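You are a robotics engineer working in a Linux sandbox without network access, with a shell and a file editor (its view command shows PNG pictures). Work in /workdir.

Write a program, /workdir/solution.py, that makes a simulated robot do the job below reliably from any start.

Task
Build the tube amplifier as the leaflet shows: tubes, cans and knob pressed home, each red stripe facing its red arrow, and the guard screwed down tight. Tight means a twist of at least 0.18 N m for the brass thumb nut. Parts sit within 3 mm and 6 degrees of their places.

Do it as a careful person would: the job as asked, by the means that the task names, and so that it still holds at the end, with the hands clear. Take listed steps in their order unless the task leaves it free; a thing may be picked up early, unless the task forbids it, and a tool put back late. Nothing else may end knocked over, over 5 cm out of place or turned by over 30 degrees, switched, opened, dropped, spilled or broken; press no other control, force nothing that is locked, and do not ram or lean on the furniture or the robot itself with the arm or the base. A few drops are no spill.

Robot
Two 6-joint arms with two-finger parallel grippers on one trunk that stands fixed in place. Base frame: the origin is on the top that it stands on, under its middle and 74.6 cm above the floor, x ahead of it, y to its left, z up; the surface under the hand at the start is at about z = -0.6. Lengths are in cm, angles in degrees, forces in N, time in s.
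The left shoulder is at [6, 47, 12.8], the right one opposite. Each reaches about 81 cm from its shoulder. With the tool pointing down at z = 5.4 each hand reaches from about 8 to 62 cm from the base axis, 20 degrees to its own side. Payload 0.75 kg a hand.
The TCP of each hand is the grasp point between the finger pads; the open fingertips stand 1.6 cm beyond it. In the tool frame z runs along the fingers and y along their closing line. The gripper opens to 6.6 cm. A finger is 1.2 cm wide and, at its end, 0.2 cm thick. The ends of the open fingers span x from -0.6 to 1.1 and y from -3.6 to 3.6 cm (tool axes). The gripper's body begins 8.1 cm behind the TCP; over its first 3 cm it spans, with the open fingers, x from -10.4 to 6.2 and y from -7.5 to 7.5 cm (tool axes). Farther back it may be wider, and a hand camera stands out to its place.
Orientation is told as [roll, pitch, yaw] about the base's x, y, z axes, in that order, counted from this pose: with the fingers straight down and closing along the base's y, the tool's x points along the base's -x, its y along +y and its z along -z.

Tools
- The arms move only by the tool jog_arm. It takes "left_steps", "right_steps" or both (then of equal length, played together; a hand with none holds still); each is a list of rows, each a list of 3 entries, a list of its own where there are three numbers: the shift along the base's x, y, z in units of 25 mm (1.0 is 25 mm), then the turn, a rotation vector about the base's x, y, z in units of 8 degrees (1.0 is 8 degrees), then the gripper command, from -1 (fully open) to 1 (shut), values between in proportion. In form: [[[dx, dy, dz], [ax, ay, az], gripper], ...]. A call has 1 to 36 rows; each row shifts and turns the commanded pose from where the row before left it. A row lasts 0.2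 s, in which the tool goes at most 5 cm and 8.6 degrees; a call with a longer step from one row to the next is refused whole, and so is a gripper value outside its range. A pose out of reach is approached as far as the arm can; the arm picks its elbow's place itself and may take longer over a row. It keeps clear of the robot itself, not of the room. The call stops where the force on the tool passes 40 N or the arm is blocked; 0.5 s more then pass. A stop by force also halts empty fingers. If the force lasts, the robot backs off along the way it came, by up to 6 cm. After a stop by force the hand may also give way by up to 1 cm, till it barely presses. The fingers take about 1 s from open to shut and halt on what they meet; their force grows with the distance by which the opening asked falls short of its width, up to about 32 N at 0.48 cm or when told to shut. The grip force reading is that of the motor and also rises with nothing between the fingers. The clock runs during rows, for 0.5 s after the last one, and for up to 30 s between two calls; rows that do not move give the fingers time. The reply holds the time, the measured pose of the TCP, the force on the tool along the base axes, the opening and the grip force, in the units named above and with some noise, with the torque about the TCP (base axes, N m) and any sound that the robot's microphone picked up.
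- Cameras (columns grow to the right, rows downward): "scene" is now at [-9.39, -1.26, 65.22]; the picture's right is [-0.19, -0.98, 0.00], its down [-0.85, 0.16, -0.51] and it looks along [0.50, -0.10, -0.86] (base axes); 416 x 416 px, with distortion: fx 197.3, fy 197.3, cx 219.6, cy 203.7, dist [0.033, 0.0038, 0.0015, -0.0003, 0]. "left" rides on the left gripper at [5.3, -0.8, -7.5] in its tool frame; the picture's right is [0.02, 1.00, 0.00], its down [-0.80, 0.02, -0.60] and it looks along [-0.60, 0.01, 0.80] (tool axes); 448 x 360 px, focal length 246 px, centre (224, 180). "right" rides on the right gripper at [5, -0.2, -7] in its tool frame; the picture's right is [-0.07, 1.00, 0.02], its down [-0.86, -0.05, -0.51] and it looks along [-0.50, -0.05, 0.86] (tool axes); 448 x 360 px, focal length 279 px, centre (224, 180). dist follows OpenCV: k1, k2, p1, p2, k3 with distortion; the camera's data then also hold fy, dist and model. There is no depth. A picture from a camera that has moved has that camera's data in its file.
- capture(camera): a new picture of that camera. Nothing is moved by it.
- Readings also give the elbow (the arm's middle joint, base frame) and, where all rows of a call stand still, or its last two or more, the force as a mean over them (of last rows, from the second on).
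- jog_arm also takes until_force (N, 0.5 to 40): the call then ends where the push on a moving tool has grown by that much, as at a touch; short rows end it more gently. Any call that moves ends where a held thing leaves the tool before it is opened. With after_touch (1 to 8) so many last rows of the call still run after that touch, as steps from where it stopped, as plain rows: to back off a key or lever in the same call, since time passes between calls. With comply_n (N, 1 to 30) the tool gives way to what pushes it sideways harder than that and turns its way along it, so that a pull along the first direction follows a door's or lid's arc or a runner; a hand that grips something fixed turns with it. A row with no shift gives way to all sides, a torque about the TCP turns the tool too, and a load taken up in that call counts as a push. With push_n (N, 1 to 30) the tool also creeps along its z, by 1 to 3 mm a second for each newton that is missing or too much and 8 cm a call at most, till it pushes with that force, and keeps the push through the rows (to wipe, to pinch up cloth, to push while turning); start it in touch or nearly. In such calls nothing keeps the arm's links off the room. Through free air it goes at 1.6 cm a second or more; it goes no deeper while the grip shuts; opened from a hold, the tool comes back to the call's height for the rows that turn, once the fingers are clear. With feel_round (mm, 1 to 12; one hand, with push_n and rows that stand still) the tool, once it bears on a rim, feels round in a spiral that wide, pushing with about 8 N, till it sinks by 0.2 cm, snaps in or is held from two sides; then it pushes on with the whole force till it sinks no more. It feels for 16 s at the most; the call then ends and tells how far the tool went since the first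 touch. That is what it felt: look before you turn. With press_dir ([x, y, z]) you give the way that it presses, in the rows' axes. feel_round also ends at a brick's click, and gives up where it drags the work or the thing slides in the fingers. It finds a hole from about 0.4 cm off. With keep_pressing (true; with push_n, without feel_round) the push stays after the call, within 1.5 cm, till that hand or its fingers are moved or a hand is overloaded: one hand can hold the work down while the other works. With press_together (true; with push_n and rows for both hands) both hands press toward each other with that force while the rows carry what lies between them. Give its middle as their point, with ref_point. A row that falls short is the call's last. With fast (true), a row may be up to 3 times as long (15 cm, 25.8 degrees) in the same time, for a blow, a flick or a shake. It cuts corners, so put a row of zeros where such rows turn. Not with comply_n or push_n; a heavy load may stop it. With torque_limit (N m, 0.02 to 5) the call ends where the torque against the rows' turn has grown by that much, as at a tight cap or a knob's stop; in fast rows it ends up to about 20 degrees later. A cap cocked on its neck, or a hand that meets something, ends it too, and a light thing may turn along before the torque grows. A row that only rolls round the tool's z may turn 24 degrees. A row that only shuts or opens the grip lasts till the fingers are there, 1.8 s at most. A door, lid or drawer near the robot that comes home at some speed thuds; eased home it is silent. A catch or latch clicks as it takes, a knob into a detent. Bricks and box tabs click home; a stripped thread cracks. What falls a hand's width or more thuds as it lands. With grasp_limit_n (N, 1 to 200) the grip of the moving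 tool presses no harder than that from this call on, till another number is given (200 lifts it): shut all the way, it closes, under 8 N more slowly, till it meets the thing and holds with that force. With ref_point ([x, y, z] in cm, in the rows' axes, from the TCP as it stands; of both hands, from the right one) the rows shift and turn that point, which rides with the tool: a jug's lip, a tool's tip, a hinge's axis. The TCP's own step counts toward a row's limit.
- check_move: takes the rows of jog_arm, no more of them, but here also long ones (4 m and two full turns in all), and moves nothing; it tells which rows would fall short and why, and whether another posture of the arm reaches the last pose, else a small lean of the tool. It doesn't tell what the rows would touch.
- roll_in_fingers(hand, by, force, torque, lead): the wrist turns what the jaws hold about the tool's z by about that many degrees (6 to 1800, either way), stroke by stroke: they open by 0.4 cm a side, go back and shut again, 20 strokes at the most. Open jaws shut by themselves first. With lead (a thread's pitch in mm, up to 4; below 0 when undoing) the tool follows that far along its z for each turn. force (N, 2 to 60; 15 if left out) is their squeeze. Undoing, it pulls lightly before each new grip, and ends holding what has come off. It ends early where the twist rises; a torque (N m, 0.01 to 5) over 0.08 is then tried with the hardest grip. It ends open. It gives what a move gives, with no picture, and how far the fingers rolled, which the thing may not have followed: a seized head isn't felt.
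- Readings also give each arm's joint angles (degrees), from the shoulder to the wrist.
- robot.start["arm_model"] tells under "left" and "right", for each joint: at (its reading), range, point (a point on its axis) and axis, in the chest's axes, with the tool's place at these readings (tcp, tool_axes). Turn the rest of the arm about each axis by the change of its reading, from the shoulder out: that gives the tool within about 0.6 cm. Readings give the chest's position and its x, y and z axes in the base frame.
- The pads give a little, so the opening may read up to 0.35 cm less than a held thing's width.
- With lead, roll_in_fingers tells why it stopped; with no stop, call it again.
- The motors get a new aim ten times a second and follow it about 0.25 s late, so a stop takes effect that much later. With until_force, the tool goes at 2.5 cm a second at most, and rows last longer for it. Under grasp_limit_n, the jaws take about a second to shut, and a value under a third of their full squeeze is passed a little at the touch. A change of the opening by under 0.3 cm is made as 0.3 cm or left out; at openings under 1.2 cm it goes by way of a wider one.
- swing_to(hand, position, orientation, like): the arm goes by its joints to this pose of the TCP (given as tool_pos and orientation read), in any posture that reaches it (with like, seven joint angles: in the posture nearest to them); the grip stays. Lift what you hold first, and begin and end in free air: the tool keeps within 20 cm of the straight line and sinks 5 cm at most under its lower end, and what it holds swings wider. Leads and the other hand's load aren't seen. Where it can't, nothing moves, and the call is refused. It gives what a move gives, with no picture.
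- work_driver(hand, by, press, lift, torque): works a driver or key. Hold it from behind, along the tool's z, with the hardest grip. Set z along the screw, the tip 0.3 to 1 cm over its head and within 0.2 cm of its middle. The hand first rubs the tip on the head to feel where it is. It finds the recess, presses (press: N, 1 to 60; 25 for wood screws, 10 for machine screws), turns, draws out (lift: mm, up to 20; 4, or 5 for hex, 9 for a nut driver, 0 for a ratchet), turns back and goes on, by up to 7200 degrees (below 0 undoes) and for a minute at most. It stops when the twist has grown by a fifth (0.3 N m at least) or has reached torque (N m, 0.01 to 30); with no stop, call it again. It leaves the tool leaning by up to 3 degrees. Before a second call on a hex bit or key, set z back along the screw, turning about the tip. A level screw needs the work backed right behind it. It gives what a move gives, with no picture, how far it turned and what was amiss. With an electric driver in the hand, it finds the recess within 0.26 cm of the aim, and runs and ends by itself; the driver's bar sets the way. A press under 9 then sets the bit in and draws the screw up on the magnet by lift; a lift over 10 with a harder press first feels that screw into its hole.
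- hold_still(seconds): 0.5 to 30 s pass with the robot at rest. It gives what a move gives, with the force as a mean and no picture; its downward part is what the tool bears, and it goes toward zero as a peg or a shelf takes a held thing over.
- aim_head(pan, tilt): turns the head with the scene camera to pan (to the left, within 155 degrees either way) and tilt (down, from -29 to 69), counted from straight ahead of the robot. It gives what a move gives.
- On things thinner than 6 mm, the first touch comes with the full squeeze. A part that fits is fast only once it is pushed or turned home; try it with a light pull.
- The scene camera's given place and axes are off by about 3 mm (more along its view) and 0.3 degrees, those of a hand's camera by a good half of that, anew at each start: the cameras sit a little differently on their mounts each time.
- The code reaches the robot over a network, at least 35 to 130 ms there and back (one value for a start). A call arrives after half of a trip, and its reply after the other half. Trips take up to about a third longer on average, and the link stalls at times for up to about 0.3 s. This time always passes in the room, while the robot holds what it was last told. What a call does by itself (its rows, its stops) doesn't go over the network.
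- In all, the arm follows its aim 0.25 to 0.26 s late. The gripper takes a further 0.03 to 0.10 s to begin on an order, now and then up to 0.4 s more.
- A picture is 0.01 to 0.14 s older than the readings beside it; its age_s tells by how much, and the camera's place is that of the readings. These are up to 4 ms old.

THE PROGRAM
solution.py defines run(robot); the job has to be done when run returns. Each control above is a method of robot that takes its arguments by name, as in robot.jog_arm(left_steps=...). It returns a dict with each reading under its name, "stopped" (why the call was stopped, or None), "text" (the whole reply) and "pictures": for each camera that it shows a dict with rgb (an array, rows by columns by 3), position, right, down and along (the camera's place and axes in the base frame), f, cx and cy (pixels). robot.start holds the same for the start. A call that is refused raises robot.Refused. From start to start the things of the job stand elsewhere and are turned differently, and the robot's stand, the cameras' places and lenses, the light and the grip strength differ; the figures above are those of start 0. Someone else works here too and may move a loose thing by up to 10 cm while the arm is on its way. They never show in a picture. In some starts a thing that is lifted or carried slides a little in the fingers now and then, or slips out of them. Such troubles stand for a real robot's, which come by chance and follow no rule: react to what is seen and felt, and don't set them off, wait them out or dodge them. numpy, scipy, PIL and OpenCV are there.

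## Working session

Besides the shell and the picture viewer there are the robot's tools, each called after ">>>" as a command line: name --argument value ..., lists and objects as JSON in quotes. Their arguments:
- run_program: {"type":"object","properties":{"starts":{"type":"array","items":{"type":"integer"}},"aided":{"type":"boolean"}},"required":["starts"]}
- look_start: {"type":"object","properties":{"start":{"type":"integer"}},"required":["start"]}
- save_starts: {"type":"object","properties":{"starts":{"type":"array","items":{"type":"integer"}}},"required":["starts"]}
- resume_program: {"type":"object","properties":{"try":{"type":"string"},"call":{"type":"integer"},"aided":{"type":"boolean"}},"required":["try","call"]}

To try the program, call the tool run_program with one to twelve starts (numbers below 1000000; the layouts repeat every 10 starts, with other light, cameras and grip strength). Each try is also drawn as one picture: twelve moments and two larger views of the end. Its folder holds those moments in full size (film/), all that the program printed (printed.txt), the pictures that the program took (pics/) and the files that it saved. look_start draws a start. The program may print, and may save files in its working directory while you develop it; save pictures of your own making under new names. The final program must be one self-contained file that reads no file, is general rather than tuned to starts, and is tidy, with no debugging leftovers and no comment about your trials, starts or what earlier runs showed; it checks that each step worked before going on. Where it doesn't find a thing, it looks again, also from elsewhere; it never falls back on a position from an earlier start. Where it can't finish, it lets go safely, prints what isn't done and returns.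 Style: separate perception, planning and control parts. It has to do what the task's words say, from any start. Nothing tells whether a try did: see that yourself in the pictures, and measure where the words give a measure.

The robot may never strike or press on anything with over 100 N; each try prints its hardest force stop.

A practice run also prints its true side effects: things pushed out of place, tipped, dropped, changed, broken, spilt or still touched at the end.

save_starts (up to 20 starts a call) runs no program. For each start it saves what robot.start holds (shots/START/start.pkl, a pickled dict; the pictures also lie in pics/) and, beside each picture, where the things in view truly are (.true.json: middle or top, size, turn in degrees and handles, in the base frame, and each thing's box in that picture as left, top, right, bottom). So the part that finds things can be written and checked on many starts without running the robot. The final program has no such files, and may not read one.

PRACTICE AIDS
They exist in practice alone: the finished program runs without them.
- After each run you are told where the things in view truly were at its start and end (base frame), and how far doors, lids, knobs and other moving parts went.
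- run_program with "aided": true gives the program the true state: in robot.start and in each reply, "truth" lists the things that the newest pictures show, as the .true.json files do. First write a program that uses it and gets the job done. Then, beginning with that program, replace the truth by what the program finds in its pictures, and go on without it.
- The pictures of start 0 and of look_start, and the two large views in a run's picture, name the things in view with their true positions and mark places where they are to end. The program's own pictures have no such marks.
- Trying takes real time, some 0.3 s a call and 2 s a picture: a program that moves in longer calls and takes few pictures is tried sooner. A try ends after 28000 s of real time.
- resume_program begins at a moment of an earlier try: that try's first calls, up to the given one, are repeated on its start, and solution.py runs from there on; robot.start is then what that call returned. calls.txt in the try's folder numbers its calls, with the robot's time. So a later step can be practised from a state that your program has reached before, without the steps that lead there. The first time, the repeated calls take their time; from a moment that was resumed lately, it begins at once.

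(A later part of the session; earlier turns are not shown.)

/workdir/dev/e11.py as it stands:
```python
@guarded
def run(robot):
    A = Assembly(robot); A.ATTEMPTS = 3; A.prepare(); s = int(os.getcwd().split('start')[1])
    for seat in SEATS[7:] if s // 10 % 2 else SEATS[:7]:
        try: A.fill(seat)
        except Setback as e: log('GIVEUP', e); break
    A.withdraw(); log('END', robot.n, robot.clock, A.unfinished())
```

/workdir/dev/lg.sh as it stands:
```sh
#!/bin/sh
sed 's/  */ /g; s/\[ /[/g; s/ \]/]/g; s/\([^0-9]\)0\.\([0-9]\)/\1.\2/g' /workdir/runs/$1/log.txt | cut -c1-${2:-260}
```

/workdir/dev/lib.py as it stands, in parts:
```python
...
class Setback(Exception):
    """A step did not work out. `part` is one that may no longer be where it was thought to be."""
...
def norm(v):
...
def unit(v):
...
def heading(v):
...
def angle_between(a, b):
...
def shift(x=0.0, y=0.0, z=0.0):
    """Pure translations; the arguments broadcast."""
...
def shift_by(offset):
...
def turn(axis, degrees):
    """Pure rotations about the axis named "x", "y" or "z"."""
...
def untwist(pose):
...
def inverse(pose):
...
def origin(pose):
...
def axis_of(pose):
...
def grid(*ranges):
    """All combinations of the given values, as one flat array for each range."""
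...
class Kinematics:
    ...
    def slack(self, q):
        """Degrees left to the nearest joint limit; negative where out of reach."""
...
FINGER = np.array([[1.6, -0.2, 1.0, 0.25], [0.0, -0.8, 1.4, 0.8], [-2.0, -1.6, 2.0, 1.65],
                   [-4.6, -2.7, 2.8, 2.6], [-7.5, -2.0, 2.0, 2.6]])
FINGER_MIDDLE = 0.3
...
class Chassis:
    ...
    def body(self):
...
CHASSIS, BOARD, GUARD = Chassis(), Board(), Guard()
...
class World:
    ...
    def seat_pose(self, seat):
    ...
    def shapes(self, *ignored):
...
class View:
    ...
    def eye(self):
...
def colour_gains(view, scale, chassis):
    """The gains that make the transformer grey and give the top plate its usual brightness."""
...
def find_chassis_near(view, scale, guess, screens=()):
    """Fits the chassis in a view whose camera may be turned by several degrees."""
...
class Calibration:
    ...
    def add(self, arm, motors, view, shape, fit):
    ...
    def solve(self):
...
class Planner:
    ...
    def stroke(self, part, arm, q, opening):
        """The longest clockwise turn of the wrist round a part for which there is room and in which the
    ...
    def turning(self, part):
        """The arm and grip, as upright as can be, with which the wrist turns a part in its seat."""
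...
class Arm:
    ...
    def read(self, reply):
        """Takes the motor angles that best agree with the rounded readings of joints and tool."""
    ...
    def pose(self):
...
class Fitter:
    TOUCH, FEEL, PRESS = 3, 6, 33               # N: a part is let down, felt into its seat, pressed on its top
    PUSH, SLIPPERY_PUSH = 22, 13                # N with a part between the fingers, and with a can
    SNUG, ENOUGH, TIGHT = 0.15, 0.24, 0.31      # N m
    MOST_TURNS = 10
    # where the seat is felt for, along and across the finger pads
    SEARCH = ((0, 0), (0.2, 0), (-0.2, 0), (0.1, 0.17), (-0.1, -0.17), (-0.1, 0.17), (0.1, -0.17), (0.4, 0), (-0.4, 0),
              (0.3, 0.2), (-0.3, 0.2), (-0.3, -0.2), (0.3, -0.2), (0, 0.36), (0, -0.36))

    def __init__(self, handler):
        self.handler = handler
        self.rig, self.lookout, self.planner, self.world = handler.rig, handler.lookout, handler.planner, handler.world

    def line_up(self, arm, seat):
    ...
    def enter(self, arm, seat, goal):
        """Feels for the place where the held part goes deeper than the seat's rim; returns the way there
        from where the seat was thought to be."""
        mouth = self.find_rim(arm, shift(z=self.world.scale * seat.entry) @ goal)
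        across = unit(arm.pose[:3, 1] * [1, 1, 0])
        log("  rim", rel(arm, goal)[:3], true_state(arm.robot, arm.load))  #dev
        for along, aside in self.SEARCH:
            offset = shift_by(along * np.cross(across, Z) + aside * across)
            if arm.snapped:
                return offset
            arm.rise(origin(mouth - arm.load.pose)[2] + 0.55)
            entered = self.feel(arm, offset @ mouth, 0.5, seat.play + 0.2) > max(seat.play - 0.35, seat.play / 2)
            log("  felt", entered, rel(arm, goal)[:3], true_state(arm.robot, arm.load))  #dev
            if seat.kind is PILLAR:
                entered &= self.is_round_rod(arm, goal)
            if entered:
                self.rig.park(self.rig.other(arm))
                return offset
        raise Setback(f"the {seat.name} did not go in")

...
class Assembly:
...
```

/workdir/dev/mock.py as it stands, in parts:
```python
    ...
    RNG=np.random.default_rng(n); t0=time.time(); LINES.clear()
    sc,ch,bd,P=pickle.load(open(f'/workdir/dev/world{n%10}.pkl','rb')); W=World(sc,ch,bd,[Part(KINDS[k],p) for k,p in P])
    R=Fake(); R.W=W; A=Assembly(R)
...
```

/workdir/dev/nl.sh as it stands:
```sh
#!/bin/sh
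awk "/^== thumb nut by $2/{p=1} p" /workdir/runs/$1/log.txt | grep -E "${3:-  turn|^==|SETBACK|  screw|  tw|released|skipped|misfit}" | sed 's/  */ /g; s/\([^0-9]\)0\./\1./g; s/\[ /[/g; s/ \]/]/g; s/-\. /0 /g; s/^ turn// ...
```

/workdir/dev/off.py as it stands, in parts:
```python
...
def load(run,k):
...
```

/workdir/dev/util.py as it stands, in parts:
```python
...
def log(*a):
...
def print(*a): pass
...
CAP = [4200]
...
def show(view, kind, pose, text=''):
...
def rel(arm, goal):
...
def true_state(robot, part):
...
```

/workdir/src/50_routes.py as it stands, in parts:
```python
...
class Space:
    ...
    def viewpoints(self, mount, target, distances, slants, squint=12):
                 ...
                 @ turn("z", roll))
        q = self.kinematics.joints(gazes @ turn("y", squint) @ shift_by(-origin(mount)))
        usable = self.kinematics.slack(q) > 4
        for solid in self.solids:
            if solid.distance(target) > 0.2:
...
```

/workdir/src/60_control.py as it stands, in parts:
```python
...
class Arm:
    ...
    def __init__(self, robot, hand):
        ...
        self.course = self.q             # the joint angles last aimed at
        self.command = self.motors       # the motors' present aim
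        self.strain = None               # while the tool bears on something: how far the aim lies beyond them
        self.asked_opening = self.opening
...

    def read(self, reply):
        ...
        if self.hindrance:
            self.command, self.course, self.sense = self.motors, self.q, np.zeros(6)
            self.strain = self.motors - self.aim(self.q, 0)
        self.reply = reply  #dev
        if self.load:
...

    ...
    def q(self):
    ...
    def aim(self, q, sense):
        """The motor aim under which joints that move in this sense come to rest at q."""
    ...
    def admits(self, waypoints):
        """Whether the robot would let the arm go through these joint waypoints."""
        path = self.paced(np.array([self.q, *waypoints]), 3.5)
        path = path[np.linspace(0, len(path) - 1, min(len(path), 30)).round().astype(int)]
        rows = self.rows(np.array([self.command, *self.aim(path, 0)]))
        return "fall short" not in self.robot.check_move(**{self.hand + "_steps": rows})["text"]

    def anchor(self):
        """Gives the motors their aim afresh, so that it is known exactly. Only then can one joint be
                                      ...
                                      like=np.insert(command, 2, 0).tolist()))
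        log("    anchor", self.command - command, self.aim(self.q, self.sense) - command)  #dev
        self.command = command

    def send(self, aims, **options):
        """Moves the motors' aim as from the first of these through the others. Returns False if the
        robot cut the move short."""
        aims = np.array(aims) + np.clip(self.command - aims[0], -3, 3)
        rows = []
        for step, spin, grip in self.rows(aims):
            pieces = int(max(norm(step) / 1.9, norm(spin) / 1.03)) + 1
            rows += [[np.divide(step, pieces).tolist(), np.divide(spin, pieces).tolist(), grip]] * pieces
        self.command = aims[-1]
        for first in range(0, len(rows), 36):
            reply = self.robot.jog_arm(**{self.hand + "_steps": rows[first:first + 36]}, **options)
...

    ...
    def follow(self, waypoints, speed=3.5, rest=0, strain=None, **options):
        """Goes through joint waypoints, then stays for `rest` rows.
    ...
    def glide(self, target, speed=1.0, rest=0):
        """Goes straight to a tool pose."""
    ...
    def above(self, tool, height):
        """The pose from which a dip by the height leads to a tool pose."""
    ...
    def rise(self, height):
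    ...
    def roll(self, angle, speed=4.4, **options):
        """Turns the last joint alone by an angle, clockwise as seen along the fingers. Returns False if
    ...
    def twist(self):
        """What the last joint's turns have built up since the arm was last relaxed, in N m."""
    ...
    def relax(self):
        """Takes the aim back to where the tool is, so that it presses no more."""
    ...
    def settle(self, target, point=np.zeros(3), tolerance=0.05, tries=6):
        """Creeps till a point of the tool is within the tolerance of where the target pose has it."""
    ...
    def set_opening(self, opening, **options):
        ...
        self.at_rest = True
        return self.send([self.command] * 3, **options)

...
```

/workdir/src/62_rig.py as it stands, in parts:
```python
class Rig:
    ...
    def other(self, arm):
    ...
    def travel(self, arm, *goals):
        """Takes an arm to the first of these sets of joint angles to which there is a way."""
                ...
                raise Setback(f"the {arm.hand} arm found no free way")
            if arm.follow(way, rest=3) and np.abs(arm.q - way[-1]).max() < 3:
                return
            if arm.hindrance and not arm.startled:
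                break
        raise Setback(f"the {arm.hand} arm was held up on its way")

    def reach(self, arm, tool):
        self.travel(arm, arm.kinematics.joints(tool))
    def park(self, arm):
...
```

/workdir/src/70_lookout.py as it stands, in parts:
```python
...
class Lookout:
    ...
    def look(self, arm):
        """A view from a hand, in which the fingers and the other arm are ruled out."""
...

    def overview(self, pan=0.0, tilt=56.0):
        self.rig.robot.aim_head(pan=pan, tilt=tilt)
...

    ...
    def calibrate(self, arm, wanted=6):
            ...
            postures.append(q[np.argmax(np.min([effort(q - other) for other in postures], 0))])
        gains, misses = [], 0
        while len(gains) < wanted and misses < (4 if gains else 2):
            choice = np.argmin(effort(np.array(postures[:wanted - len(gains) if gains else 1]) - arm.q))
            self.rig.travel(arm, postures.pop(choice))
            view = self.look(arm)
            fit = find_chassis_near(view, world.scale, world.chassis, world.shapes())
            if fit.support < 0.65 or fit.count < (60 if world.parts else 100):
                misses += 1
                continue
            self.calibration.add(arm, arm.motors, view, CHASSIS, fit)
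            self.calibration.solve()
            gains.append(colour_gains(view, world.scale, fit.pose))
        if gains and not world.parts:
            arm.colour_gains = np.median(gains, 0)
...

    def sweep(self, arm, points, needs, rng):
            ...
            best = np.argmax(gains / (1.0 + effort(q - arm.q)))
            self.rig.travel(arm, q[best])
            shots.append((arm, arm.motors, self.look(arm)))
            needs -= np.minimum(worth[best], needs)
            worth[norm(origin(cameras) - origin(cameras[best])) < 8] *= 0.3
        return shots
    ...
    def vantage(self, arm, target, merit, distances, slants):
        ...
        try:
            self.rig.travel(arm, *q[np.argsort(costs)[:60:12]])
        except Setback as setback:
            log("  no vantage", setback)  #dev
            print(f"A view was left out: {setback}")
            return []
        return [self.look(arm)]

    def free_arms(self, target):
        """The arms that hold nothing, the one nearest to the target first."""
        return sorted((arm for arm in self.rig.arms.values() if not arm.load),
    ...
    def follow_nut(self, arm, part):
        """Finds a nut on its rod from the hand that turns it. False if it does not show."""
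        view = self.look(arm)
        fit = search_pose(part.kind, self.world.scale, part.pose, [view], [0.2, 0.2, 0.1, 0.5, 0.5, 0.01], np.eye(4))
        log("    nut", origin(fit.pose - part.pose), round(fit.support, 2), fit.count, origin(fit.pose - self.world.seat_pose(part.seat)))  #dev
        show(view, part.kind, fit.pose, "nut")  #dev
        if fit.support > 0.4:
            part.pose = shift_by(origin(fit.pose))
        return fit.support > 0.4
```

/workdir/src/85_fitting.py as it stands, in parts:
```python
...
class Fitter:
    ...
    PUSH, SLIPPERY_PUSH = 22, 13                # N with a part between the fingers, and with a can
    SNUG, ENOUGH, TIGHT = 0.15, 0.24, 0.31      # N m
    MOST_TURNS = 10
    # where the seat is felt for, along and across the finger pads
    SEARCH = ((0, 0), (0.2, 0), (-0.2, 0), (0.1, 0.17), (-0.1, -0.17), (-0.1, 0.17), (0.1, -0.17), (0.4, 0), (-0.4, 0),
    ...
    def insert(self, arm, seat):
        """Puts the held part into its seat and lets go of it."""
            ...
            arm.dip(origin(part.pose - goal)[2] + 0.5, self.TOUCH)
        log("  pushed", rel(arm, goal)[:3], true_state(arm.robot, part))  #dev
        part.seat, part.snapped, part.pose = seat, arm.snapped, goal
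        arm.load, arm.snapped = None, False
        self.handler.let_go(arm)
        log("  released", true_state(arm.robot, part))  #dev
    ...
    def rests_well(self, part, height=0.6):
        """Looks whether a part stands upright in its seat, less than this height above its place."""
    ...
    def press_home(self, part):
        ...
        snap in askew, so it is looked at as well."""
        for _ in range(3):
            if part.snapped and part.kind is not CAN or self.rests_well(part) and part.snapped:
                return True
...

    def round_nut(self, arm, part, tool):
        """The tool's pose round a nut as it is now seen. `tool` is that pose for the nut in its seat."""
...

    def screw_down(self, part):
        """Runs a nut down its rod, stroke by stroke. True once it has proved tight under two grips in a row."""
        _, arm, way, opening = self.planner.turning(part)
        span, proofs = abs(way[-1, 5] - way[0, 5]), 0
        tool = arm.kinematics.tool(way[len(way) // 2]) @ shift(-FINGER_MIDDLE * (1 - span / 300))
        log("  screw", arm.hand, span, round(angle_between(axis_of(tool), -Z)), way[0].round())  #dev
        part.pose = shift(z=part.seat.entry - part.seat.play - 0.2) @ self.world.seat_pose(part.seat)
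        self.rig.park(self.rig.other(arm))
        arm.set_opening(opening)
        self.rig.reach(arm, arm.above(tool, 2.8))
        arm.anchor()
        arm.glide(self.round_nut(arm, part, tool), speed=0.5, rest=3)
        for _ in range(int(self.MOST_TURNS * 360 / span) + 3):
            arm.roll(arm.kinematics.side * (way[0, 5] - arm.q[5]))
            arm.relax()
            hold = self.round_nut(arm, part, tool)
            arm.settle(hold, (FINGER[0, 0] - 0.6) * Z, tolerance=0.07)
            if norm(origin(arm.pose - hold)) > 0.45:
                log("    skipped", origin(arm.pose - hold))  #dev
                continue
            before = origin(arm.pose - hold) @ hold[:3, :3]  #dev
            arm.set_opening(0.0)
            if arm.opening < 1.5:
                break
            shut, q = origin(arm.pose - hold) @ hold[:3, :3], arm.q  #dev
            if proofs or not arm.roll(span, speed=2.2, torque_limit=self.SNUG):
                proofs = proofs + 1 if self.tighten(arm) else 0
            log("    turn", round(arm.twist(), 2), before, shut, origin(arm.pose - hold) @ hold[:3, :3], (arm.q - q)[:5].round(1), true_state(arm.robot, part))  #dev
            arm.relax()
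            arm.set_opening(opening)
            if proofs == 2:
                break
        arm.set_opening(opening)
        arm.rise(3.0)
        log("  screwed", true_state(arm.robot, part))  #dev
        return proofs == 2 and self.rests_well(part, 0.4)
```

```bash
cd /workdir && dev/nl.sh 024_start34 V4 | awk 'NR<=6 || (NR>=22 && NR<=62)' | cut -c1-125
```

```text
== thumb nut by V4 872 1554.3 64
 released T[.1 -.1 .5] t0 y76
 screw left 80.0 8 [52. 43. 34. 1. 95. 37.]
 .05 [.06 -.01 .13] [-.06 .16 .11] [.22 -.19 .23] [.2 .3 -.4 .7 .3] T[.1 . .5] t0 y-5
 .08 [.01 .04 .06] [.02 .2 -.05] [.32 -.2 -.1] [.2 .3 -.7 .8 .5] T[0 -.1 .5] t0 y-85
 .04 [-.02 .04 .02] [-.02 .1 .02] [.25 -.07 -.29] [.2 -.1 -.3 .3 .6] T[0 . .7] t0 y-170
 .04 [-.01 .01 -.16] [-.1 .14 -.17] [.24 -.23 -.02] [.3 -.6 1.4 .7 -1.] T[-.1 . .1] t0 y34
 .04 [.04 .02 .1] [0 .12 .1] [.26 -.21 .22] [.2 -.3 .8 .5 -.6] T[-.1 . .1] t0 y-51
 .08 [.11 .17 -.11] [.11 .17 -.11] [.24 .09 -.27] [.1 -.8 1.2 . -.7] T[-.1 -.1 .2] t0 y-131
 .05 [-.04 .03 -.06] [-.1 .12 -.04] [.22 -.22 .04] [.3 .3 -.4 .5 .4] T[-.1 . .1] t0 y155
 .1 [-.02 .07 -.44] [-.05 .13 -.38] [.2 -.13 -.46] [.2 -.5 .9 .4 -.6] T[-.1 . .1] t0 y72
 .02 [.02 .01 .04] [-.09 .16 .04] [.13 -.26 -.54] [.3 -.2 -.7 .6 .3] T[0 . -.] t0 y-12
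 .12 [.04 -.05 .07] [-.09 .14 .08] [.25 -.32 .21] [.3 -.5 1.2 .7 -.9] T[-.1 . -.] t0 y-85
 .02 [-.02 .01 -.23] [-.1 .13 -.22] [.26 -.29 -.18] [.3 -.2 .4 .7 -.2] T[-.1 . -.] t0 y-174
 .14 [.13 -.01 .31] [.09 .17 .4] [.25 -.08 .44] [.1 .2 -.3 .6 .1] T[-.1 . -.] t0 y102
 .09 [-.03 .03 .12] [-.06 .17 .11] [.26 -.23 .21] [.3 -.1 .3 .6 -.2] T[-.1 . -.1] t0 y23
 tw [.14 .17 .2 .19 .15 .18 .14 .14 .12 .08 -.04]
 -.0 [.08 .05 .15] [.02 .12 -.07] [.16 -.3 -1.27] [. -.9 -.7 1.1 .2] T[0 . -.1] t0 y-51
 tw [.17 .32 0 .04 .03 . .04 .05 .03 .02 .02]
 .01 [-.04 -.04 -.02] [-.09 .14 -.1] [.08 -.33 -.98] [-.1 -.7 -.3 1.7 -.1] T[0 . -.1] t0 y-56
 tw [.25 .27 .15 .14 .14 .15 .15 .1 .12 -.01 .01]
 -.0 [-.01 .02 -.15] [.02 .12 -.21] [-.01 -.25 -1.2] [.2 -2.1 2.2 .1 -2.2] T[-.1 -.1 -.1] t0 y-57
 tw [.18 .14 .1 .15 .12 .04 .07 .06 .11 .2 .26]
 .22 [-.02 0 -.05] [-.1 .16 -.03] [-.08 0 -.63] [-.1 -.5 -.1 .7 -.1] T[-.1 -.1 -.1] t0 y-57
 tw [.17 .05 .12 .15 .11 .09 .05 .02 .02 .16 .19]
 .12 [-.04 .01 -.11] [-.07 .1 -.] [-.01 -.04 -.69] [-.1 -.8 .2 .7 -.2] T[-.2 . -.] t0 y-58
 tw [.22 .13 .21 .05 .07 -.02 .05 .03 .01 .03 .06]
 .07 [.02 -.03 -.06] [-.02 .12 -.04] [-.2 .22 -1.73] [-.4 -.6 -2. .5 1.4] T[-.2 . -.1] t0 y-57
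 tw [.13 .2 .18 .21 .15 .11 .01 .05 .05 .06 -.02]
 -.0 [0 .02 .] [-.06 .17 .] [-.29 .16 -1.59] [-.3 -.4 -2.3 .4 1.4] T[-.2 . -.1] t0 y-57
 tw [.18 .21 .19 .17 .09 .18 .16 .09 .02 -.01 -.04]
 -.07 [-.03 .01 -.1] [-.1 .13 -.11] [.01 -.25 -.55] [-.1 -.6 .3 1.3 -.5] T[-.2 . -.1] t0 y-58
 tw [.25 .33 .29 .26 .19 .16 .21 .18 .13 .13 .02]
 .03 [.03 -.01 .1] [.03 .16 .39] [.32 -.13 .12] [. -.4 .2 1.1 .] T[-.3 . -.] t0 y-59
 tw [.25 .24 .19 .11 .04 .02 .05 .04 .06 .01 .05]
 -.02 [-.03 -.18 .1] [-.21 .16 .22] [-.11 -.09 -.33] [-.1 -.4 -.4 .9 .1] T[-.3 . -.] t0 y-59
 skipped [-.09 0 .99]
 tw [.2 .21 .15 .16 .06 .03 .06 .07 -.01 .05 .06]
 .06 [.02 .03 .12] [.06 .16 .07] [.12 -.01 -.55] [-.1 .2 -1.6 .8 1.1] T[-.4 . -.1] t0 y-59
 tw [0 .03 .01 -.01 .01 . .02 .03 .04 .02 .03]
 .04 [. .02 -.02] [-.13 .13 -.38] [-.26 .13 -1.37] [-.1 -.2 -1.4 .1 .9] T[-.4 -.1 -.1] t0 y-59
 tw [.28 .27 .22 .19 .05 .05 .1 .04 .02 .05 .04]
 .05 [.06 . -.] [-.01 .11 .04] [.06 .02 -.51] [-.1 0 -1. .7 .8] T[-.5 . -.] t0 y-59
 tw [.3 .22 .25 .17 .14 .17 .12 -.04 .05 -.03 .03]
 .0 [.05 .05 .04] [.02 .17 .16] [.09 -.01 -.09] [0 -.2 -.1 .6 -.] T[-.4 . -.1] t0 y-60
 tw [.26 .25 .16 .11 .13 .01 .02 .01 .02 .03 .02]
 -.01 [-.04 -.04 -.03] [-.04 .13 -.03] [-.02 -.07 -.75] [-.1 0 -1.3 .8 .8] T[-.5 . -.1] t0 y-60
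```

```bash
cd /workdir && python3 - <<'E'
import sys; sys.path.insert(0,'/workdir/dev'); from ed import *
sub('src/60_control.py',
"        self.command = self.motors       # the motors' present aim\n", "        self.command = None              # the motors' present aim, while it is known exactly\n",
"""            self.command, self.course, self.sense = self.motors, self.q, np.zeros(6)
            self.strain = self.motors - self.aim(self.q, 0)
""", """            self.command, self.strain, self.sense = None, None, np.zeros(6)
""",
"""        \"\"\"Whether the robot would let the arm go through these joint waypoints.\"\"\"
""", """        \"\"\"Whether the robot finds the way through these joint waypoints clear of its own body.\"\"\"
""",
"""        rows = self.rows(np.array([self.command, *self.aim(path, 0)]))
        return "fall short" not in""", """        rows = self.rows(np.array([self.aim(self.q, self.sense), *self.aim(path, 0)]))
        return "would meet" not in""",
"""        log("    anchor", self.command - command, self.aim(self.q, self.sense) - command)  #dev
        self.command = command""", """        self.command = command""",
"""        aims = np.array(aims) + np.clip(self.command - aims[0], -3, 3)
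        rows = []
""", """        aims, rows = np.array(aims), []
        if self.command is not None:
            aims += self.command - aims[0]
            self.command = aims[-1]
""",
"""        self.command = aims[-1]
        for first""", """        for first""",
"        return self.send([self.command] * 3, **options)", "        return self.send([self.motors] * 3, **options)")
sub('src/62_rig.py',
"""        for _ in range(3):
            way = next(""", """        arm.command = None
        for _ in range(3):
            way = next(""",
"""            if arm.follow(way, rest=3) and np.abs(arm.q - way[-1]).max() < 3:
                return
            if arm.hindrance and not arm.startled:
                break
""", """            arm.follow(way, rest=3)
            miss = untwist(inverse(arm.pose) @ arm.kinematics.tool(way[-1]))
            if norm(miss[:3]) < 1.5 and norm(miss[3:]) < 4 and np.abs(arm.q - way[-1]).max() < 12:
                return
            if arm.hindrance not in ("", "out of reach") and not arm.startled:
                break
""")
sub('src/50_routes.py', "        usable = self.kinematics.slack(q) > 4\n", "        usable = (self.kinematics.slack(q) > 4) & (q[:, 2] > 30)\n")
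sub('src/70_lookout.py',
"""    def overview(self""", '''    def look_from(self, arm, *postures):
        """A view from the first of these postures that the arm can get to, in a list that is empty if
        it gets to none."""
        try:
            self.rig.travel(arm, *postures)
        except Setback as setback:
            log("  no vantage", setback)  #dev
            print(f"A view was left out: {setback}")
            return []
        return [self.look(arm)]

    def overview(self''',
"""            self.rig.travel(arm, postures.pop(choice))
            view = self.look(arm)
            fit = find_chassis_near(view, world.scale, world.chassis, world.shapes())
            if fit.support < 0.65 or fit.count < (60 if world.parts else 100):
                misses += 1
                continue
            self.calibration.add(arm, arm.motors, view, CHASSIS, fit)
            self.calibration.solve()
            gains.append(colour_gains(view, world.scale, fit.pose))
""", """            tries += 1
            for view in self.look_from(arm, postures.pop(choice)):
                fit = find_chassis_near(view, world.scale, world.chassis, world.shapes())
                if fit.support > 0.65 and fit.count > (60 if world.parts else 100):
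                    self.calibration.add(arm, arm.motors, view, CHASSIS, fit)
                    self.calibration.solve()
                    gains.append(colour_gains(view, world.scale, fit.pose))
""",
"""        gains, misses = [], 0
        while len(gains) < wanted and misses < (4 if gains else 2):""", """        gains, tries = [], 0
        while len(gains) < wanted and tries - len(gains) < (4 if gains else 2):""",
"""            self.rig.travel(arm, q[best])
            shots.append((arm, arm.motors, self.look(arm)))
            needs -= np.minimum(worth[best], needs)
""", """            for view in self.look_from(arm, q[best]):
                shots.append((arm, arm.motors, view))
                needs -= np.minimum(worth[best], needs)
""",
"""        try:
            self.rig.travel(arm, *q[np.argsort(costs)[:60:12]])
        except Setback as setback:
            log("  no vantage", setback)  #dev
            print(f"A view was left out: {setback}")
            return []
        return [self.look(arm)]

    def free_arms""", """        return self.look_from(arm, *q[np.argsort(costs)[:60:12]])

    def free_arms""",
'''        """Finds a nut on its rod from the hand that turns it. False if it does not show."""''',
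'''        """Finds the middle of a nut on its rod, at its known height, from the hand that turns it."""''',
"[0.2, 0.2, 0.1, 0.5, 0.5, 0.01], np.eye(4))", "[0.2, 0.2, 0.03, 0.5, 0.5, 0.01], np.eye(4))",
"""        if fit.support > 0.4:
            part.pose = shift_by(origin(fit.pose))
        return fit.support > 0.4""", """        if fit.support > 0.25:
            part.pose = shift_by(origin(fit.pose - part.pose) * [1, 1, 0]) @ part.pose""")
sub('src/85_fitting.py',
"""    SNUG, ENOUGH, TIGHT = 0.15, 0.24, 0.31      # N m
    MOST_TURNS = 10
""", "",
"""        part.seat, part.snapped, part.pose = seat, arm.snapped, goal
""", """        else:
            goal = shift(z=seat.entry - seat.play - 0.2) @ goal
        part.seat, part.snapped, part.pose = seat, arm.snapped, goal
""",
"""        log("  pushed", rel(arm, goal)[:3], true_state(arm.robot, part))  #dev
        else:
            goal = shift(z=seat.entry - seat.play - 0.2) @ goal
""", """        else:
            goal = shift(z=seat.entry - seat.play - 0.2) @ goal
        log("  pushed", rel(arm, goal)[:3], true_state(arm.robot, part))  #dev
""")
cut('src/85_fitting.py', "    def round_nut(", None, '''    def screw_down(self, part):
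        return NutRunner(self.lookout, part, self.planner.turning(part)).screw_down() and self.rests_well(part, 0.4)


class NutRunner:
    """Screws down a thumb nut that sits on its rod, with the last joint of one arm."""

    SNUG, TIGHT, AMPLE = 0.15, 0.23, 0.3     # N m
    PITCH, MOST_TURNS = 0.09, 10

    def __init__(self, lookout, nut, turning):
        self.lookout, self.rig, self.nut = lookout, lookout.rig, nut
        _, self.arm, self.way, self.opening = turning
        self.span = abs(self.way[-1, 5] - self.way[0, 5])
        self.home = self.rig.world.seat_pose(nut.seat)
        middle = self.arm.kinematics.tool(self.way[len(self.way) // 2])
        self.tool = middle @ shift(-FINGER_MIDDLE * (1 - self.span / 300))
        log("  screw", self.arm.hand, self.span, round(angle_between(axis_of(self.tool), -Z)), self.way[0].round())  #dev

    def hold(self):
        """The pose of the tool round the nut as it is now seen."""
        self.lookout.follow_nut(self.arm, self.nut)
        tool = shift_by(origin(self.nut.pose - self.home) * [1, 1, 0]) @ self.tool
        return tool @ turn("z", heading((inverse(tool) @ self.arm.pose)[:3, 0]))

    def come_down(self):
        """Brings the open fingers round the nut from above, with the motors' aim known exactly."""
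        self.rig.reach(self.arm, self.arm.above(self.tool, 2.8))
        self.arm.anchor()
        self.arm.glide(self.hold(), speed=0.5, rest=3)

    def grip(self):
        """Turns the open fingers back and shuts them on the nut. False if they are not well round it."""
        arm = self.arm
        arm.roll(arm.kinematics.side * (self.way[0, 5] - arm.q[5]))
        arm.relax()
        hold = self.hold()
        arm.settle(hold, (FINGER[0, 0] - 0.6) * Z, tolerance=0.07)
        if norm(origin(arm.pose - hold)) > 0.45:
            log("    skipped", origin(arm.pose - hold))  #dev
            return False
        self.state = lambda: origin(arm.pose - hold) @ hold[:3, :3]; self.before = self.state()  #dev
        arm.set_opening(0.0)
        self.shut, self.q = self.state(), arm.q  #dev
        if arm.opening < 1.5:
            self.leave()
            raise Setback(f"the fingers did not shut on the {self.nut.seat.name}", self.nut)
        return True

    def release(self):
        log("    turn", round(self.arm.twist(), 2), self.before, self.shut, self.state(), (self.arm.q - self.q)[:5].round(1), true_state(self.arm.robot, self.nut))  #dev
        self.arm.relax()
        self.arm.set_opening(self.opening)

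    def leave(self):
        self.arm.set_opening(self.opening)
        self.arm.rise(3.0)

    def run_down(self):
        """Turns the nut on, stroke by stroke. True once it begins to resist."""
        for _ in range(int(self.MOST_TURNS * 360 / self.span)):
            if self.grip():
                free = self.arm.roll(self.span, speed=2.2, torque_limit=self.SNUG)
                self.release()
                height = origin(self.nut.pose - self.home)[2]
                self.nut.pose = shift(z=-min(height, self.PITCH * self.span / 360)) @ self.nut.pose
                if not free:
                    return True
        return False

    def wring(self):
        """Turns the held nut on in small steps, till the twist is ample or the pads begin to slip.
        Returns the greatest twist that the nut stood."""
        arm, place, turned, twists = self.arm, origin(self.arm.pose), 0.0, [0.0]
        while turned < 30 and twists[-1] < self.AMPLE and norm(origin(arm.pose) - place) < 0.35:
            step = 0.8 if len(twists) < 3 or twists[-1] > self.TIGHT else 1.5 if twists[-1] > 0.1 else 3.0
            arm.roll(step, speed=0.5)
            turned += step
            twists.append((arm.twist() - arm.torque @ axis_of(arm.pose)) / 2)
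            self.pairs = getattr(self, "pairs", [])[:len(twists) - 2] + [f"{100 * arm.twist():.0f}/{-100 * arm.torque @ axis_of(arm.pose):.0f}"]  #dev
            if self.SNUG < max(twists) > twists[-1] + 0.05:
                break
        log("      tw", *self.pairs)  #dev
        return max(twists)

    def tighten(self):
        """True once the nut has stood a tight twist under two grips; False if it turns freely again."""
        twists = []
        for _ in range(7):
            if self.grip():
                twists.append(self.wring())
                self.release()
                if len(twists) > 1 and sorted(twists)[-2] > self.TIGHT:
                    return True
                if max(twists[-2:]) < self.SNUG:
                    break
        return False

    def screw_down(self):
        """True once the nut is tight."""
        self.rig.park(self.rig.other(self.arm))
        self.arm.set_opening(self.opening)
        for _ in range(4):
            self.come_down()
            resists = self.run_down()
            tight = resists and self.tighten()
            self.leave()
            if tight or not resists:
                log("  screwed", tight, true_state(self.arm.robot, self.nut))  #dev
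                return tight
        return False
''')
sub('dev/e11.py', "    A = Assembly(robot); A.ATTEMPTS = 3;", "    CAP[0] = 2000; A = Assembly(robot); A.ATTEMPTS = 3;")
E
./build.sh dev/util.py dev/e11.py && cat dev/mock.py | head -80
```

```text
import sys,os,pickle,time,traceback
os.makedirs('/tmp/mock',exist_ok=True); os.chdir('/tmp/mock')
exec(open('/workdir/solution.py').read())
VERB=len(sys.argv)>2; LINES=[]
def log(*a): LINES.append(' '.join(map(str,a)))
def show(*a): pass
def keep(*a,**k): return 0
true_chassis=true_state=true_error=lambda *a:''
KINDS={k.name:k for k in (CAN,LARGE_TUBE,SMALL_TUBE,KNOB,PILLAR,NUT,GUARD)}
class Fake:
    class Refused(Exception): pass
    def __init__(s):
        s.start=pickle.load(open('/workdir/shots/0/start.pkl','rb')); s.n=0; s.clock=0; s.truth=[]; s.turns=0; s.ch=dict(yaw=0); s.g={}
        s.k={h:Kinematics(h,s.start) for h in HANDS}; s.pose={h:s.k[h].tool(PARKED) for h in HANDS}; s.open={h:6.6 for h in HANDS}
        s.start.update(s.reply())
    def reply(s,**kw):
        r=dict(stopped=None,text='',pictures=s.start['pictures']); s.n+=1
        for h in HANDS:
            q=s.k[h].joints(s.pose[h]); assert np.isfinite(q).all()
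            r.update({h+'_joint angles':np.insert(q,2,0),h+'_tool_pos':origin(s.pose[h]).copy(),h+'_orientation':Rotation.from_matrix(s.pose[h][:3,:3]@np.diag([-1,1,-1])).as_euler('xyz',degrees=True),h+'_opening':s.open[h],h+'_ft_torque':[0,0,0],h+'_force':[0,0,0],h+'_grip_force':0})
        r.update(kw); return r
    def jog_arm(s,**kw):
        for h in HANDS:
            for d,a,g in kw.get(h+'_steps',[]):
                assert norm(np.array(d))<=2 and norm(np.array(a))<=1.075
                p=s.pose[h]; p[:3,3]+=2.5*np.array(d); p[:3,:3]=Rotation.from_rotvec(8*np.array(a),degrees=True).as_matrix()@p[:3,:3]; s.clock+=.2
                near=[2*q.kind.solids()[0].half[1]*s.W.scale-.2 for q in s.W.parts if s.W.shape_of(q)[0].distance(apply(p,[.3,0,1.0]))<.45]
                if g!=s.g.get(h): s.open[h]=max([(1-g)*3.3]+near[:1]); s.g[h]=g
        s.clock=round(s.clock+.6,1)
        if 'torque_limit' in kw:
            s.turns+=1
            if s.turns%9==0: return s.reply(stopped='torque')
        return s.reply()
    def __getattr__(s,n): return lambda **k: s.reply()
Arm.aim=lambda s,q,sense:q-s.kinematics.offset
_dip,_roll=Arm.dip,Arm.roll
def dip(s,travel,force,firm=None):
    L=sys._getframe(1).f_locals
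    h=_dip(s,travel-(.6 if L.get('hover')==.8 else 0 if 'hover' in L else 1.1 if 'narrow' in L else .5),force,firm); s.snapped=force>30; return h
Arm.dip=dip; Arm.twist=lambda s:.7
recognise=lambda kind,scale,guess,*a,**k:Sight(1.0,kind,guess)
search_pose=lambda kind,scale,guess,*a:Fit(guess,None,1,100)
likeness=lambda *a:1.0
Lookout.drift=lambda s,v:np.eye(4)
def read_stripe(s,part,views):
    if not part.kind.keyed: return 0.0
    if not hasattr(part,'stripe'): part.stripe=RNG.uniform(-180,180)
    p=part.pose@turn('z',part.stripe); sq=max([unit((v.eye-origin(p))@p[:3,:2])[0] for v in views if v.sees(apply(p,STRIPE)).any()]+[0])
    if sq>.2: part.pose,part.stripe,part.oriented=p,0,True
    return sq
Lookout.read_stripe=read_stripe
for n in map(int,sys.argv[1].split(',')):
    RNG=np.random.default_rng(n); t0=time.time(); LINES.clear()
    sc,ch,bd,P=pickle.load(open(f'/workdir/dev/world{n%10}.pkl','rb')); W=World(sc,ch,bd,[Part(KINDS[k],p) for k,p in P])
    R=Fake(); R.W=W; A=Assembly(R)
    def find_work(s): s.world=s.rig.world=W
    Lookout.find_work=find_work; Lookout.find_parts=lambda s:None
    out=f'{n}:'
    try:
        A.prepare(); A.ATTEMPTS=2
        for seat in SEATS:
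            k=len(LINES)
            try: A.fill(seat)
            except Setback as e: A.withdraw()
            new=[l.split() for l in LINES[k:]]
            out+=' '+seat.name[:2]+''.join({'pick':'P'+l[1],'pass':'H','set':'D','hold':'.','SETBACK':'\n   !'+' '.join(l[3:])+'\n','screw':f'S{l[1:4]}'}.get(l[0],'') for l in new if len(l)>1)
        A.withdraw()
    except Exception: out+=traceback.format_exc()[-700:]
    sys.stdout.write(out+f' | {R.n} {R.clock:.0f} cpu {time.time()-t0:.0f}\n'); open(f'/tmp/mock/log{n}.txt','w').write('\n'.join(LINES))
```

```bash
cd /workdir && nproc && free -g | head -2 && timeout 550 python3 dev/mock.py 4 | cut -c1-400; grep -A40 "^== pillar by V4" runs/024_start31/log.txt | sed 's/  */ /g; s/\[ /[/g; s/ \]/]/g; s/\([^0-9]\)0\.\([0-9]\)/\1.\2/g' | cut -c1-150 | awk '/^== guard/{exit} {print}'
```

```text
2
               total        used        free      shared  buff/cache   available
Mem:               3           0           3           0           0           3
4: caP5.6H.H.. caP6.6H.H.. laP3.2.. laP5.1H.H... smP5.4H.H.. smP5.6H.H.. knP0.5.. piP1.4.. piP0.8.. guP1.7.. thP3.0DP1.0..S['left', '270.0', '0'] thP2.6..S['left', '75.0', '7'] | 1119 1813 cpu 37
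== pillar by V4 192 334.2 10
 chassis [-.03 .01 0. -.05 -.02 .05] .95 275 C[37.2, 10.9] 156.0 W[37.2 10.7 5.5] 155.4
 confirm 1.06 [-.06 -.01 .02] 0
 pick .8 left 45@[.0,-.0,3.4] 3.4 [40.82 -14.43 .44]
 take: off [.01 -.01 -.03 -.03 .13 -.01] .74
 at [.09 0. -.13 -.12 -.34 .06]
 shut 1.34 30.7
 hold 44 [-.05 -.01 -.02 -.09 -.62 -.08] .85 .86 2 err [.1 .1 .1 -.6] [.1 .1 .1 -.7]
 seating cost .6
 chassis [-.04 -.08 0. -0. -0. -.02] .12 88 C[37.2, 10.9] 156.0 W[37.2 10.7 5.5] 155.4
 chassis [.01 .04 .02 -.04 .01 -.01] .93 230 C[37.2, 10.9] 156.0 W[37.2 10.7 5.5] 155.4
 chassis [-.01 -.05 0. -0. -0. -.02] .08 97 C[37.2, 10.9] 156.0 W[37.2 10.7 5.5] 155.4
 rim [.06 .07 12.49] T[-0. .1 12.5] t1 y-147
 hover T[-.2 .1 12.5] t1 y-147
 dip 0:19/0 1:36/0 0:57/0 4:58/0 i 2 [-3. 3. 2.]
 felt False [-.06 .12 11.86] T[-.1 .1 11.9] t0 y-147
 hold 49 [.02 .06 .05 .17 .26 .11] .93 .75 2 err [-0. 0. -0. .4] [-0. .1 0. .3]
 hover T[.1 .2 12.7] t1 y-148
 dip 0:30/0 0:48/0 0:62/0 1:73/0 4:72/0 i -3 [-10. 5. -1.]
 felt False [.32 .08 11.89] T[.4 .1 12.] t1 y-148
 hold 51 [-.01 -.02 .01 -.36 -.11 -.35] .94 .81 2 err [-.1 0. .1 .5] [-.1 0. .1 .8]
 hover T[-.2 -0. 12.5] t1 y-148
 dip 0:13/0 2:19/0 2:54/0 3:59/0 2:68/0 4:69/0 i 4 [-3. 2. 2.]
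 felt False [-.06 .1 11.75] T[-.1 .1 11.8] t1 y-149
 hold 53 [.03 .01 0. -.04 .19 -.05] .86 .89 2 err [-0. 0. 0. 0.] [0. 0. 0. -.1]
 hover T[-.1 .3 12.6] t1 y-148
 dip 0:37/0 3:37/0 i -4 [-4. 3. 0.]
 felt False [-.14 .27 12.21] T[-.1 .3 12.3] t0 y-148
 hold 55 [-.03 .01 .02 .02 -.16 .01] .87 .84 2 err [-0. 0. .1 .4] [-.1 0. .1 .4]
 hover T[-.1 -.1 12.7] t2 y-148
 dip 0:8/0 1:26/0 1:40/0 0:62/0 1:66/0 4:66/0 i -1 [-6. 4. 1.]
 felt False [.11 -.51 11.9] T[.2 -.4 12.] t1 y-148
 hold 57 [-.01 -0. -.01 0. -.04 .01] .96 .84 2 err [0. 0. .1 -.8] [0. 0. .1 -.8]
 hover T[-.2 .2 12.6] t2 y-148
 dip 0:11/0 0:44/0 3:49/0 3:61/0 4:61/0 i 2 [-6. 2. 6.]
 felt False [-.15 .32 11.87] T[-.2 .4 12.] t1 y-149
 hold 59 [.02 .02 .01 .09 .12 .07] .87 .91 2 err [-.1 -0. .1 -.6] [-.1 -0. .1 -.6]
 hover T[.2 -0. 12.5] t1 y-149
 dip 0:5/0 0:33/0 0:52/0 2:56/0 4:57/0 i 3 [-3. 3. 5.]
 felt False [.22 -.08 11.86] T[.3 -0. 12.] t1 y-150
 hold 61 [-.02 .03 -.02 .03 .29 0.] .91 .79 2 err [-0. 0. .1 -.8] [-.1 0. .1 -.5]
```

```bash
cd /workdir && dev/lg.sh 024_start31 130 | awk '/^== pillar by V1/{p=1} /^== guard/{exit} p' | grep -E "^==|felt|hover|SETBACK|released|pushed" | tail -n +1 | awk '/hover/{h=$0; next} {print $0, h; h=""}' | cut -c1-120; grep -n -A28 "^class Pillar\|^PILLAR" src/24_kit.py | head -30; grep -n "ROD" src/24_kit.py
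```

```text
== pillar by V1 117 178.5 0 
 felt True [-.02 -.05 10.39] T[.1 0. 10.5] t1 y13  hover T[-0. 0. 12.7] t1 y13
 pushed [-.07 -.08 -.11] T[-0. -.1 -0.] t0 y16 
 released T[-0. 0. -0.] t0 y17 
== pillar by V4 192 334.2 10 
 felt False [-.06 .12 11.86] T[-.1 .1 11.9] t0 y-147  hover T[-.2 .1 12.5] t1 y-147
 felt False [.32 .08 11.89] T[.4 .1 12.] t1 y-148  hover T[.1 .2 12.7] t1 y-148
 felt False [-.06 .1 11.75] T[-.1 .1 11.8] t1 y-149  hover T[-.2 -0. 12.5] t1 y-148
 felt False [-.14 .27 12.21] T[-.1 .3 12.3] t0 y-148  hover T[-.1 .3 12.6] t1 y-148
 felt False [.11 -.51 11.9] T[.2 -.4 12.] t1 y-148  hover T[-.1 -.1 12.7] t2 y-148
 felt False [-.15 .32 11.87] T[-.2 .4 12.] t1 y-149  hover T[-.2 .2 12.6] t2 y-148
 felt False [.22 -.08 11.86] T[.3 -0. 12.] t1 y-150  hover T[.2 -0. 12.5] t1 y-149
 felt False [.41 .37 11.9] T[.4 .4 12.] t1 y-151  hover T[.2 .3 12.6] t1 y-151
 felt False [-.3 -.09 12.14] T[-.3 -.1 12.3] t1 y-151  hover T[-.4 -.1 12.7] t1 y-150
 felt False [.35 .38 11.88] T[.5 .4 12.] t0 y-151  hover T[.1 .5 12.5] t1 y-151
 felt False [-.4 .04 12.16] T[-.4 .1 12.4] t1 y-152  hover T[-.4 .1 12.7] t1 y-151
 felt False [.06 -.06 11.56] T[.1 -.1 11.8] t1 y-153  hover T[-.2 -.2 12.8] t1 y-152
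 felt False [.34 -0. 11.72] T[.4 -0. 12.] t1 y-152  hover T[.4 .2 12.7] t1 y-152
 felt True [.01 .12 10.9] T[.1 .1 11.2] t1 y-153  hover T[-.2 .4 12.6] t2 y-152
 pushed [-.1 .05 .45] T[-0. .1 .7] t0 y-155 
 released T[.1 -0. -0.] t0 y-158 
267:PILLAR = Spindle("pillar", [(0, 0, None), (0, 0.4, BAKELITE), (0, 0.72, STEEL), (10.4, 0.72, CHROME), (10.4, 0.4, STEEL),
268-                            (10.4, 0, BAKELITE)], 0.6, (0.7, 1, 0), bore=Bore(10.4, 0.38))
269-NUT = Spindle("thumb nut", [(0, 0, None), (0, 0.35, BAKELITE), (0, 1.3, GLOSSY_BRASS), (1.6, 1.3, BRASS),
270-                            (1.6, 0, GLOSSY_BRASS)], 0.6, (0.7, 1, 0.8), bore=Bore(1.2, 0.35))
39:    ROD_X, ROD_TOP, ROD_RADIUS = 10.8, 12.0, 0.3
77:        return [post(side * self.ROD_X, self.ROW, self.ROD_RADIUS, 0, self.ROD_TOP) for side in (-1, 1)]
220:             for x, radius in ((Chassis.LARGE_X, 0.78), (Chassis.SMALL_X, 0.78), (Chassis.ROD_X, 0.37))]
227:        return np.outer([-1, 1], Chassis.ROD_X * X)
```

```bash
cd /workdir && cat > dev/felt.sh <<'E'
#!/bin/sh
for r in "$@"; do for d in /workdir/runs/${r}_start*; do printf "%s " $(basename $d); awk '/^== /{printf " %s:", substr($2,1,2)} /felt False/{printf "x"} /felt True/{printf "o"} /^SETBACK/{printf "!"} /  pressed/{printf "p"} END{print ""}' $d/log.txt; done; done
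E
chmod +x dev/felt.sh; dev/felt.sh 020 021 022 023 024 2>/dev/null; grep -l feel_round dev/*.py
```

```text
020_start3 
021_start3 
022_start3 
023_start20  ca:p ca: la: la: sm: sm: kn: pi: pi:!! gu: th: th:!!!!!!
023_start21  ca:!p!p!p!p!p!
023_start22  ca: ca:pp!pp!p!!! la: la: sm: sm:!! kn:! pi:! pi:!! gu:!!!!!!
023_start24  ca: ca:pp!!!!!!
023_start25  ca:!pp!!p!p!pp!
023_start26  ca: ca: la: la:!! sm:!! sm:!!!!!!
023_start27  ca: ca:!!!!!!
023_start28  ca:!pp! ca: la: la: sm: sm: kn: pi:! pi:! gu:!! th:!!!!!!
024_start30 
024_start31  pi:o pi:xxxxxxxxxxxxxo gu:o th:o!!! th:o
024_start34  pi:o pi:o gu:o th:xxxo! th:o!!!
024_start38 
024_start44 
024_start45 
024_start47  ca:o ca:op la:xo la:op sm:o sm:o kn:o
024_start48 
```

```bash
cd /workdir && python3 - <<'E'
import sys; sys.path.insert(0,'/workdir/dev'); from ed import *
cut('src/85_fitting.py', "    # where the seat is felt for", "\n    def __init__(self, handler)", "")
sub('src/85_fitting.py', """        across = unit(arm.pose[:3, 1] * [1, 1, 0])
        log("  rim\"""", """        search = HoleSearch()
        log("  rim\"""",
"""        for along, aside in self.SEARCH:
            offset = shift_by(along * np.cross(across, Z) + aside * across)
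""", """        for _ in range(16):
            offset = search.next_offset()
""",
"""                return offset
        raise Setback(f"the {seat.name} did not go in")""", """                return offset
            search.rule_out(origin(arm.load.pose - goal))
        raise Setback(f"the {seat.name} did not go in")""")
s=open('src/52_grasps.py').read().rstrip('\n')
open('src/52_grasps.py','w').write(s+'''


class HoleSearch:
    """Where to feel for a hole next, counted from where it is thought to be."""

    def __init__(self):
        self.spots = np.column_stack(grid(np.linspace(-0.5, 0.5, 21), np.linspace(-0.5, 0.5, 21), [0.0]))
        self.chances = (1 + (norm(self.spots) / 0.22) ** 2) ** -2
        self.hits = np.exp(-(cdist(self.spots, self.spots) / 0.14) ** 2)

    def next_offset(self):
        return shift_by(self.spots[np.argmax(self.hits @ self.chances)])

    def rule_out(self, touch):
        self.chances *= 1 - 0.9 * np.exp(-(norm((self.spots - touch)[:, :2]) / 0.16) ** 2)
''')
E
./build.sh dev/util.py dev/e13.py && python3 - <<'E'
exec(open('/workdir/dev/lib.py').read())
h=HoleSearch()
for i in range(16):
    o=origin(h.next_offset()); h.rule_out(o); print(o[:2].round(2).tolist(),end=' ')
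E
```

```text
[0.0, 0.0] [0.0, 0.0] [0.05, 0.15] [-0.1, -0.15] [0.2, -0.1] [-0.2, 0.1] [0.25, 0.1] [0.05, -0.25] [-0.05, 0.3] [-0.3, -0.1] [0.2, 0.3] [-0.15, -0.3] [0.3, -0.2] [-0.3, 0.2] [0.35, 0.05] [0.15, -0.35] 
```

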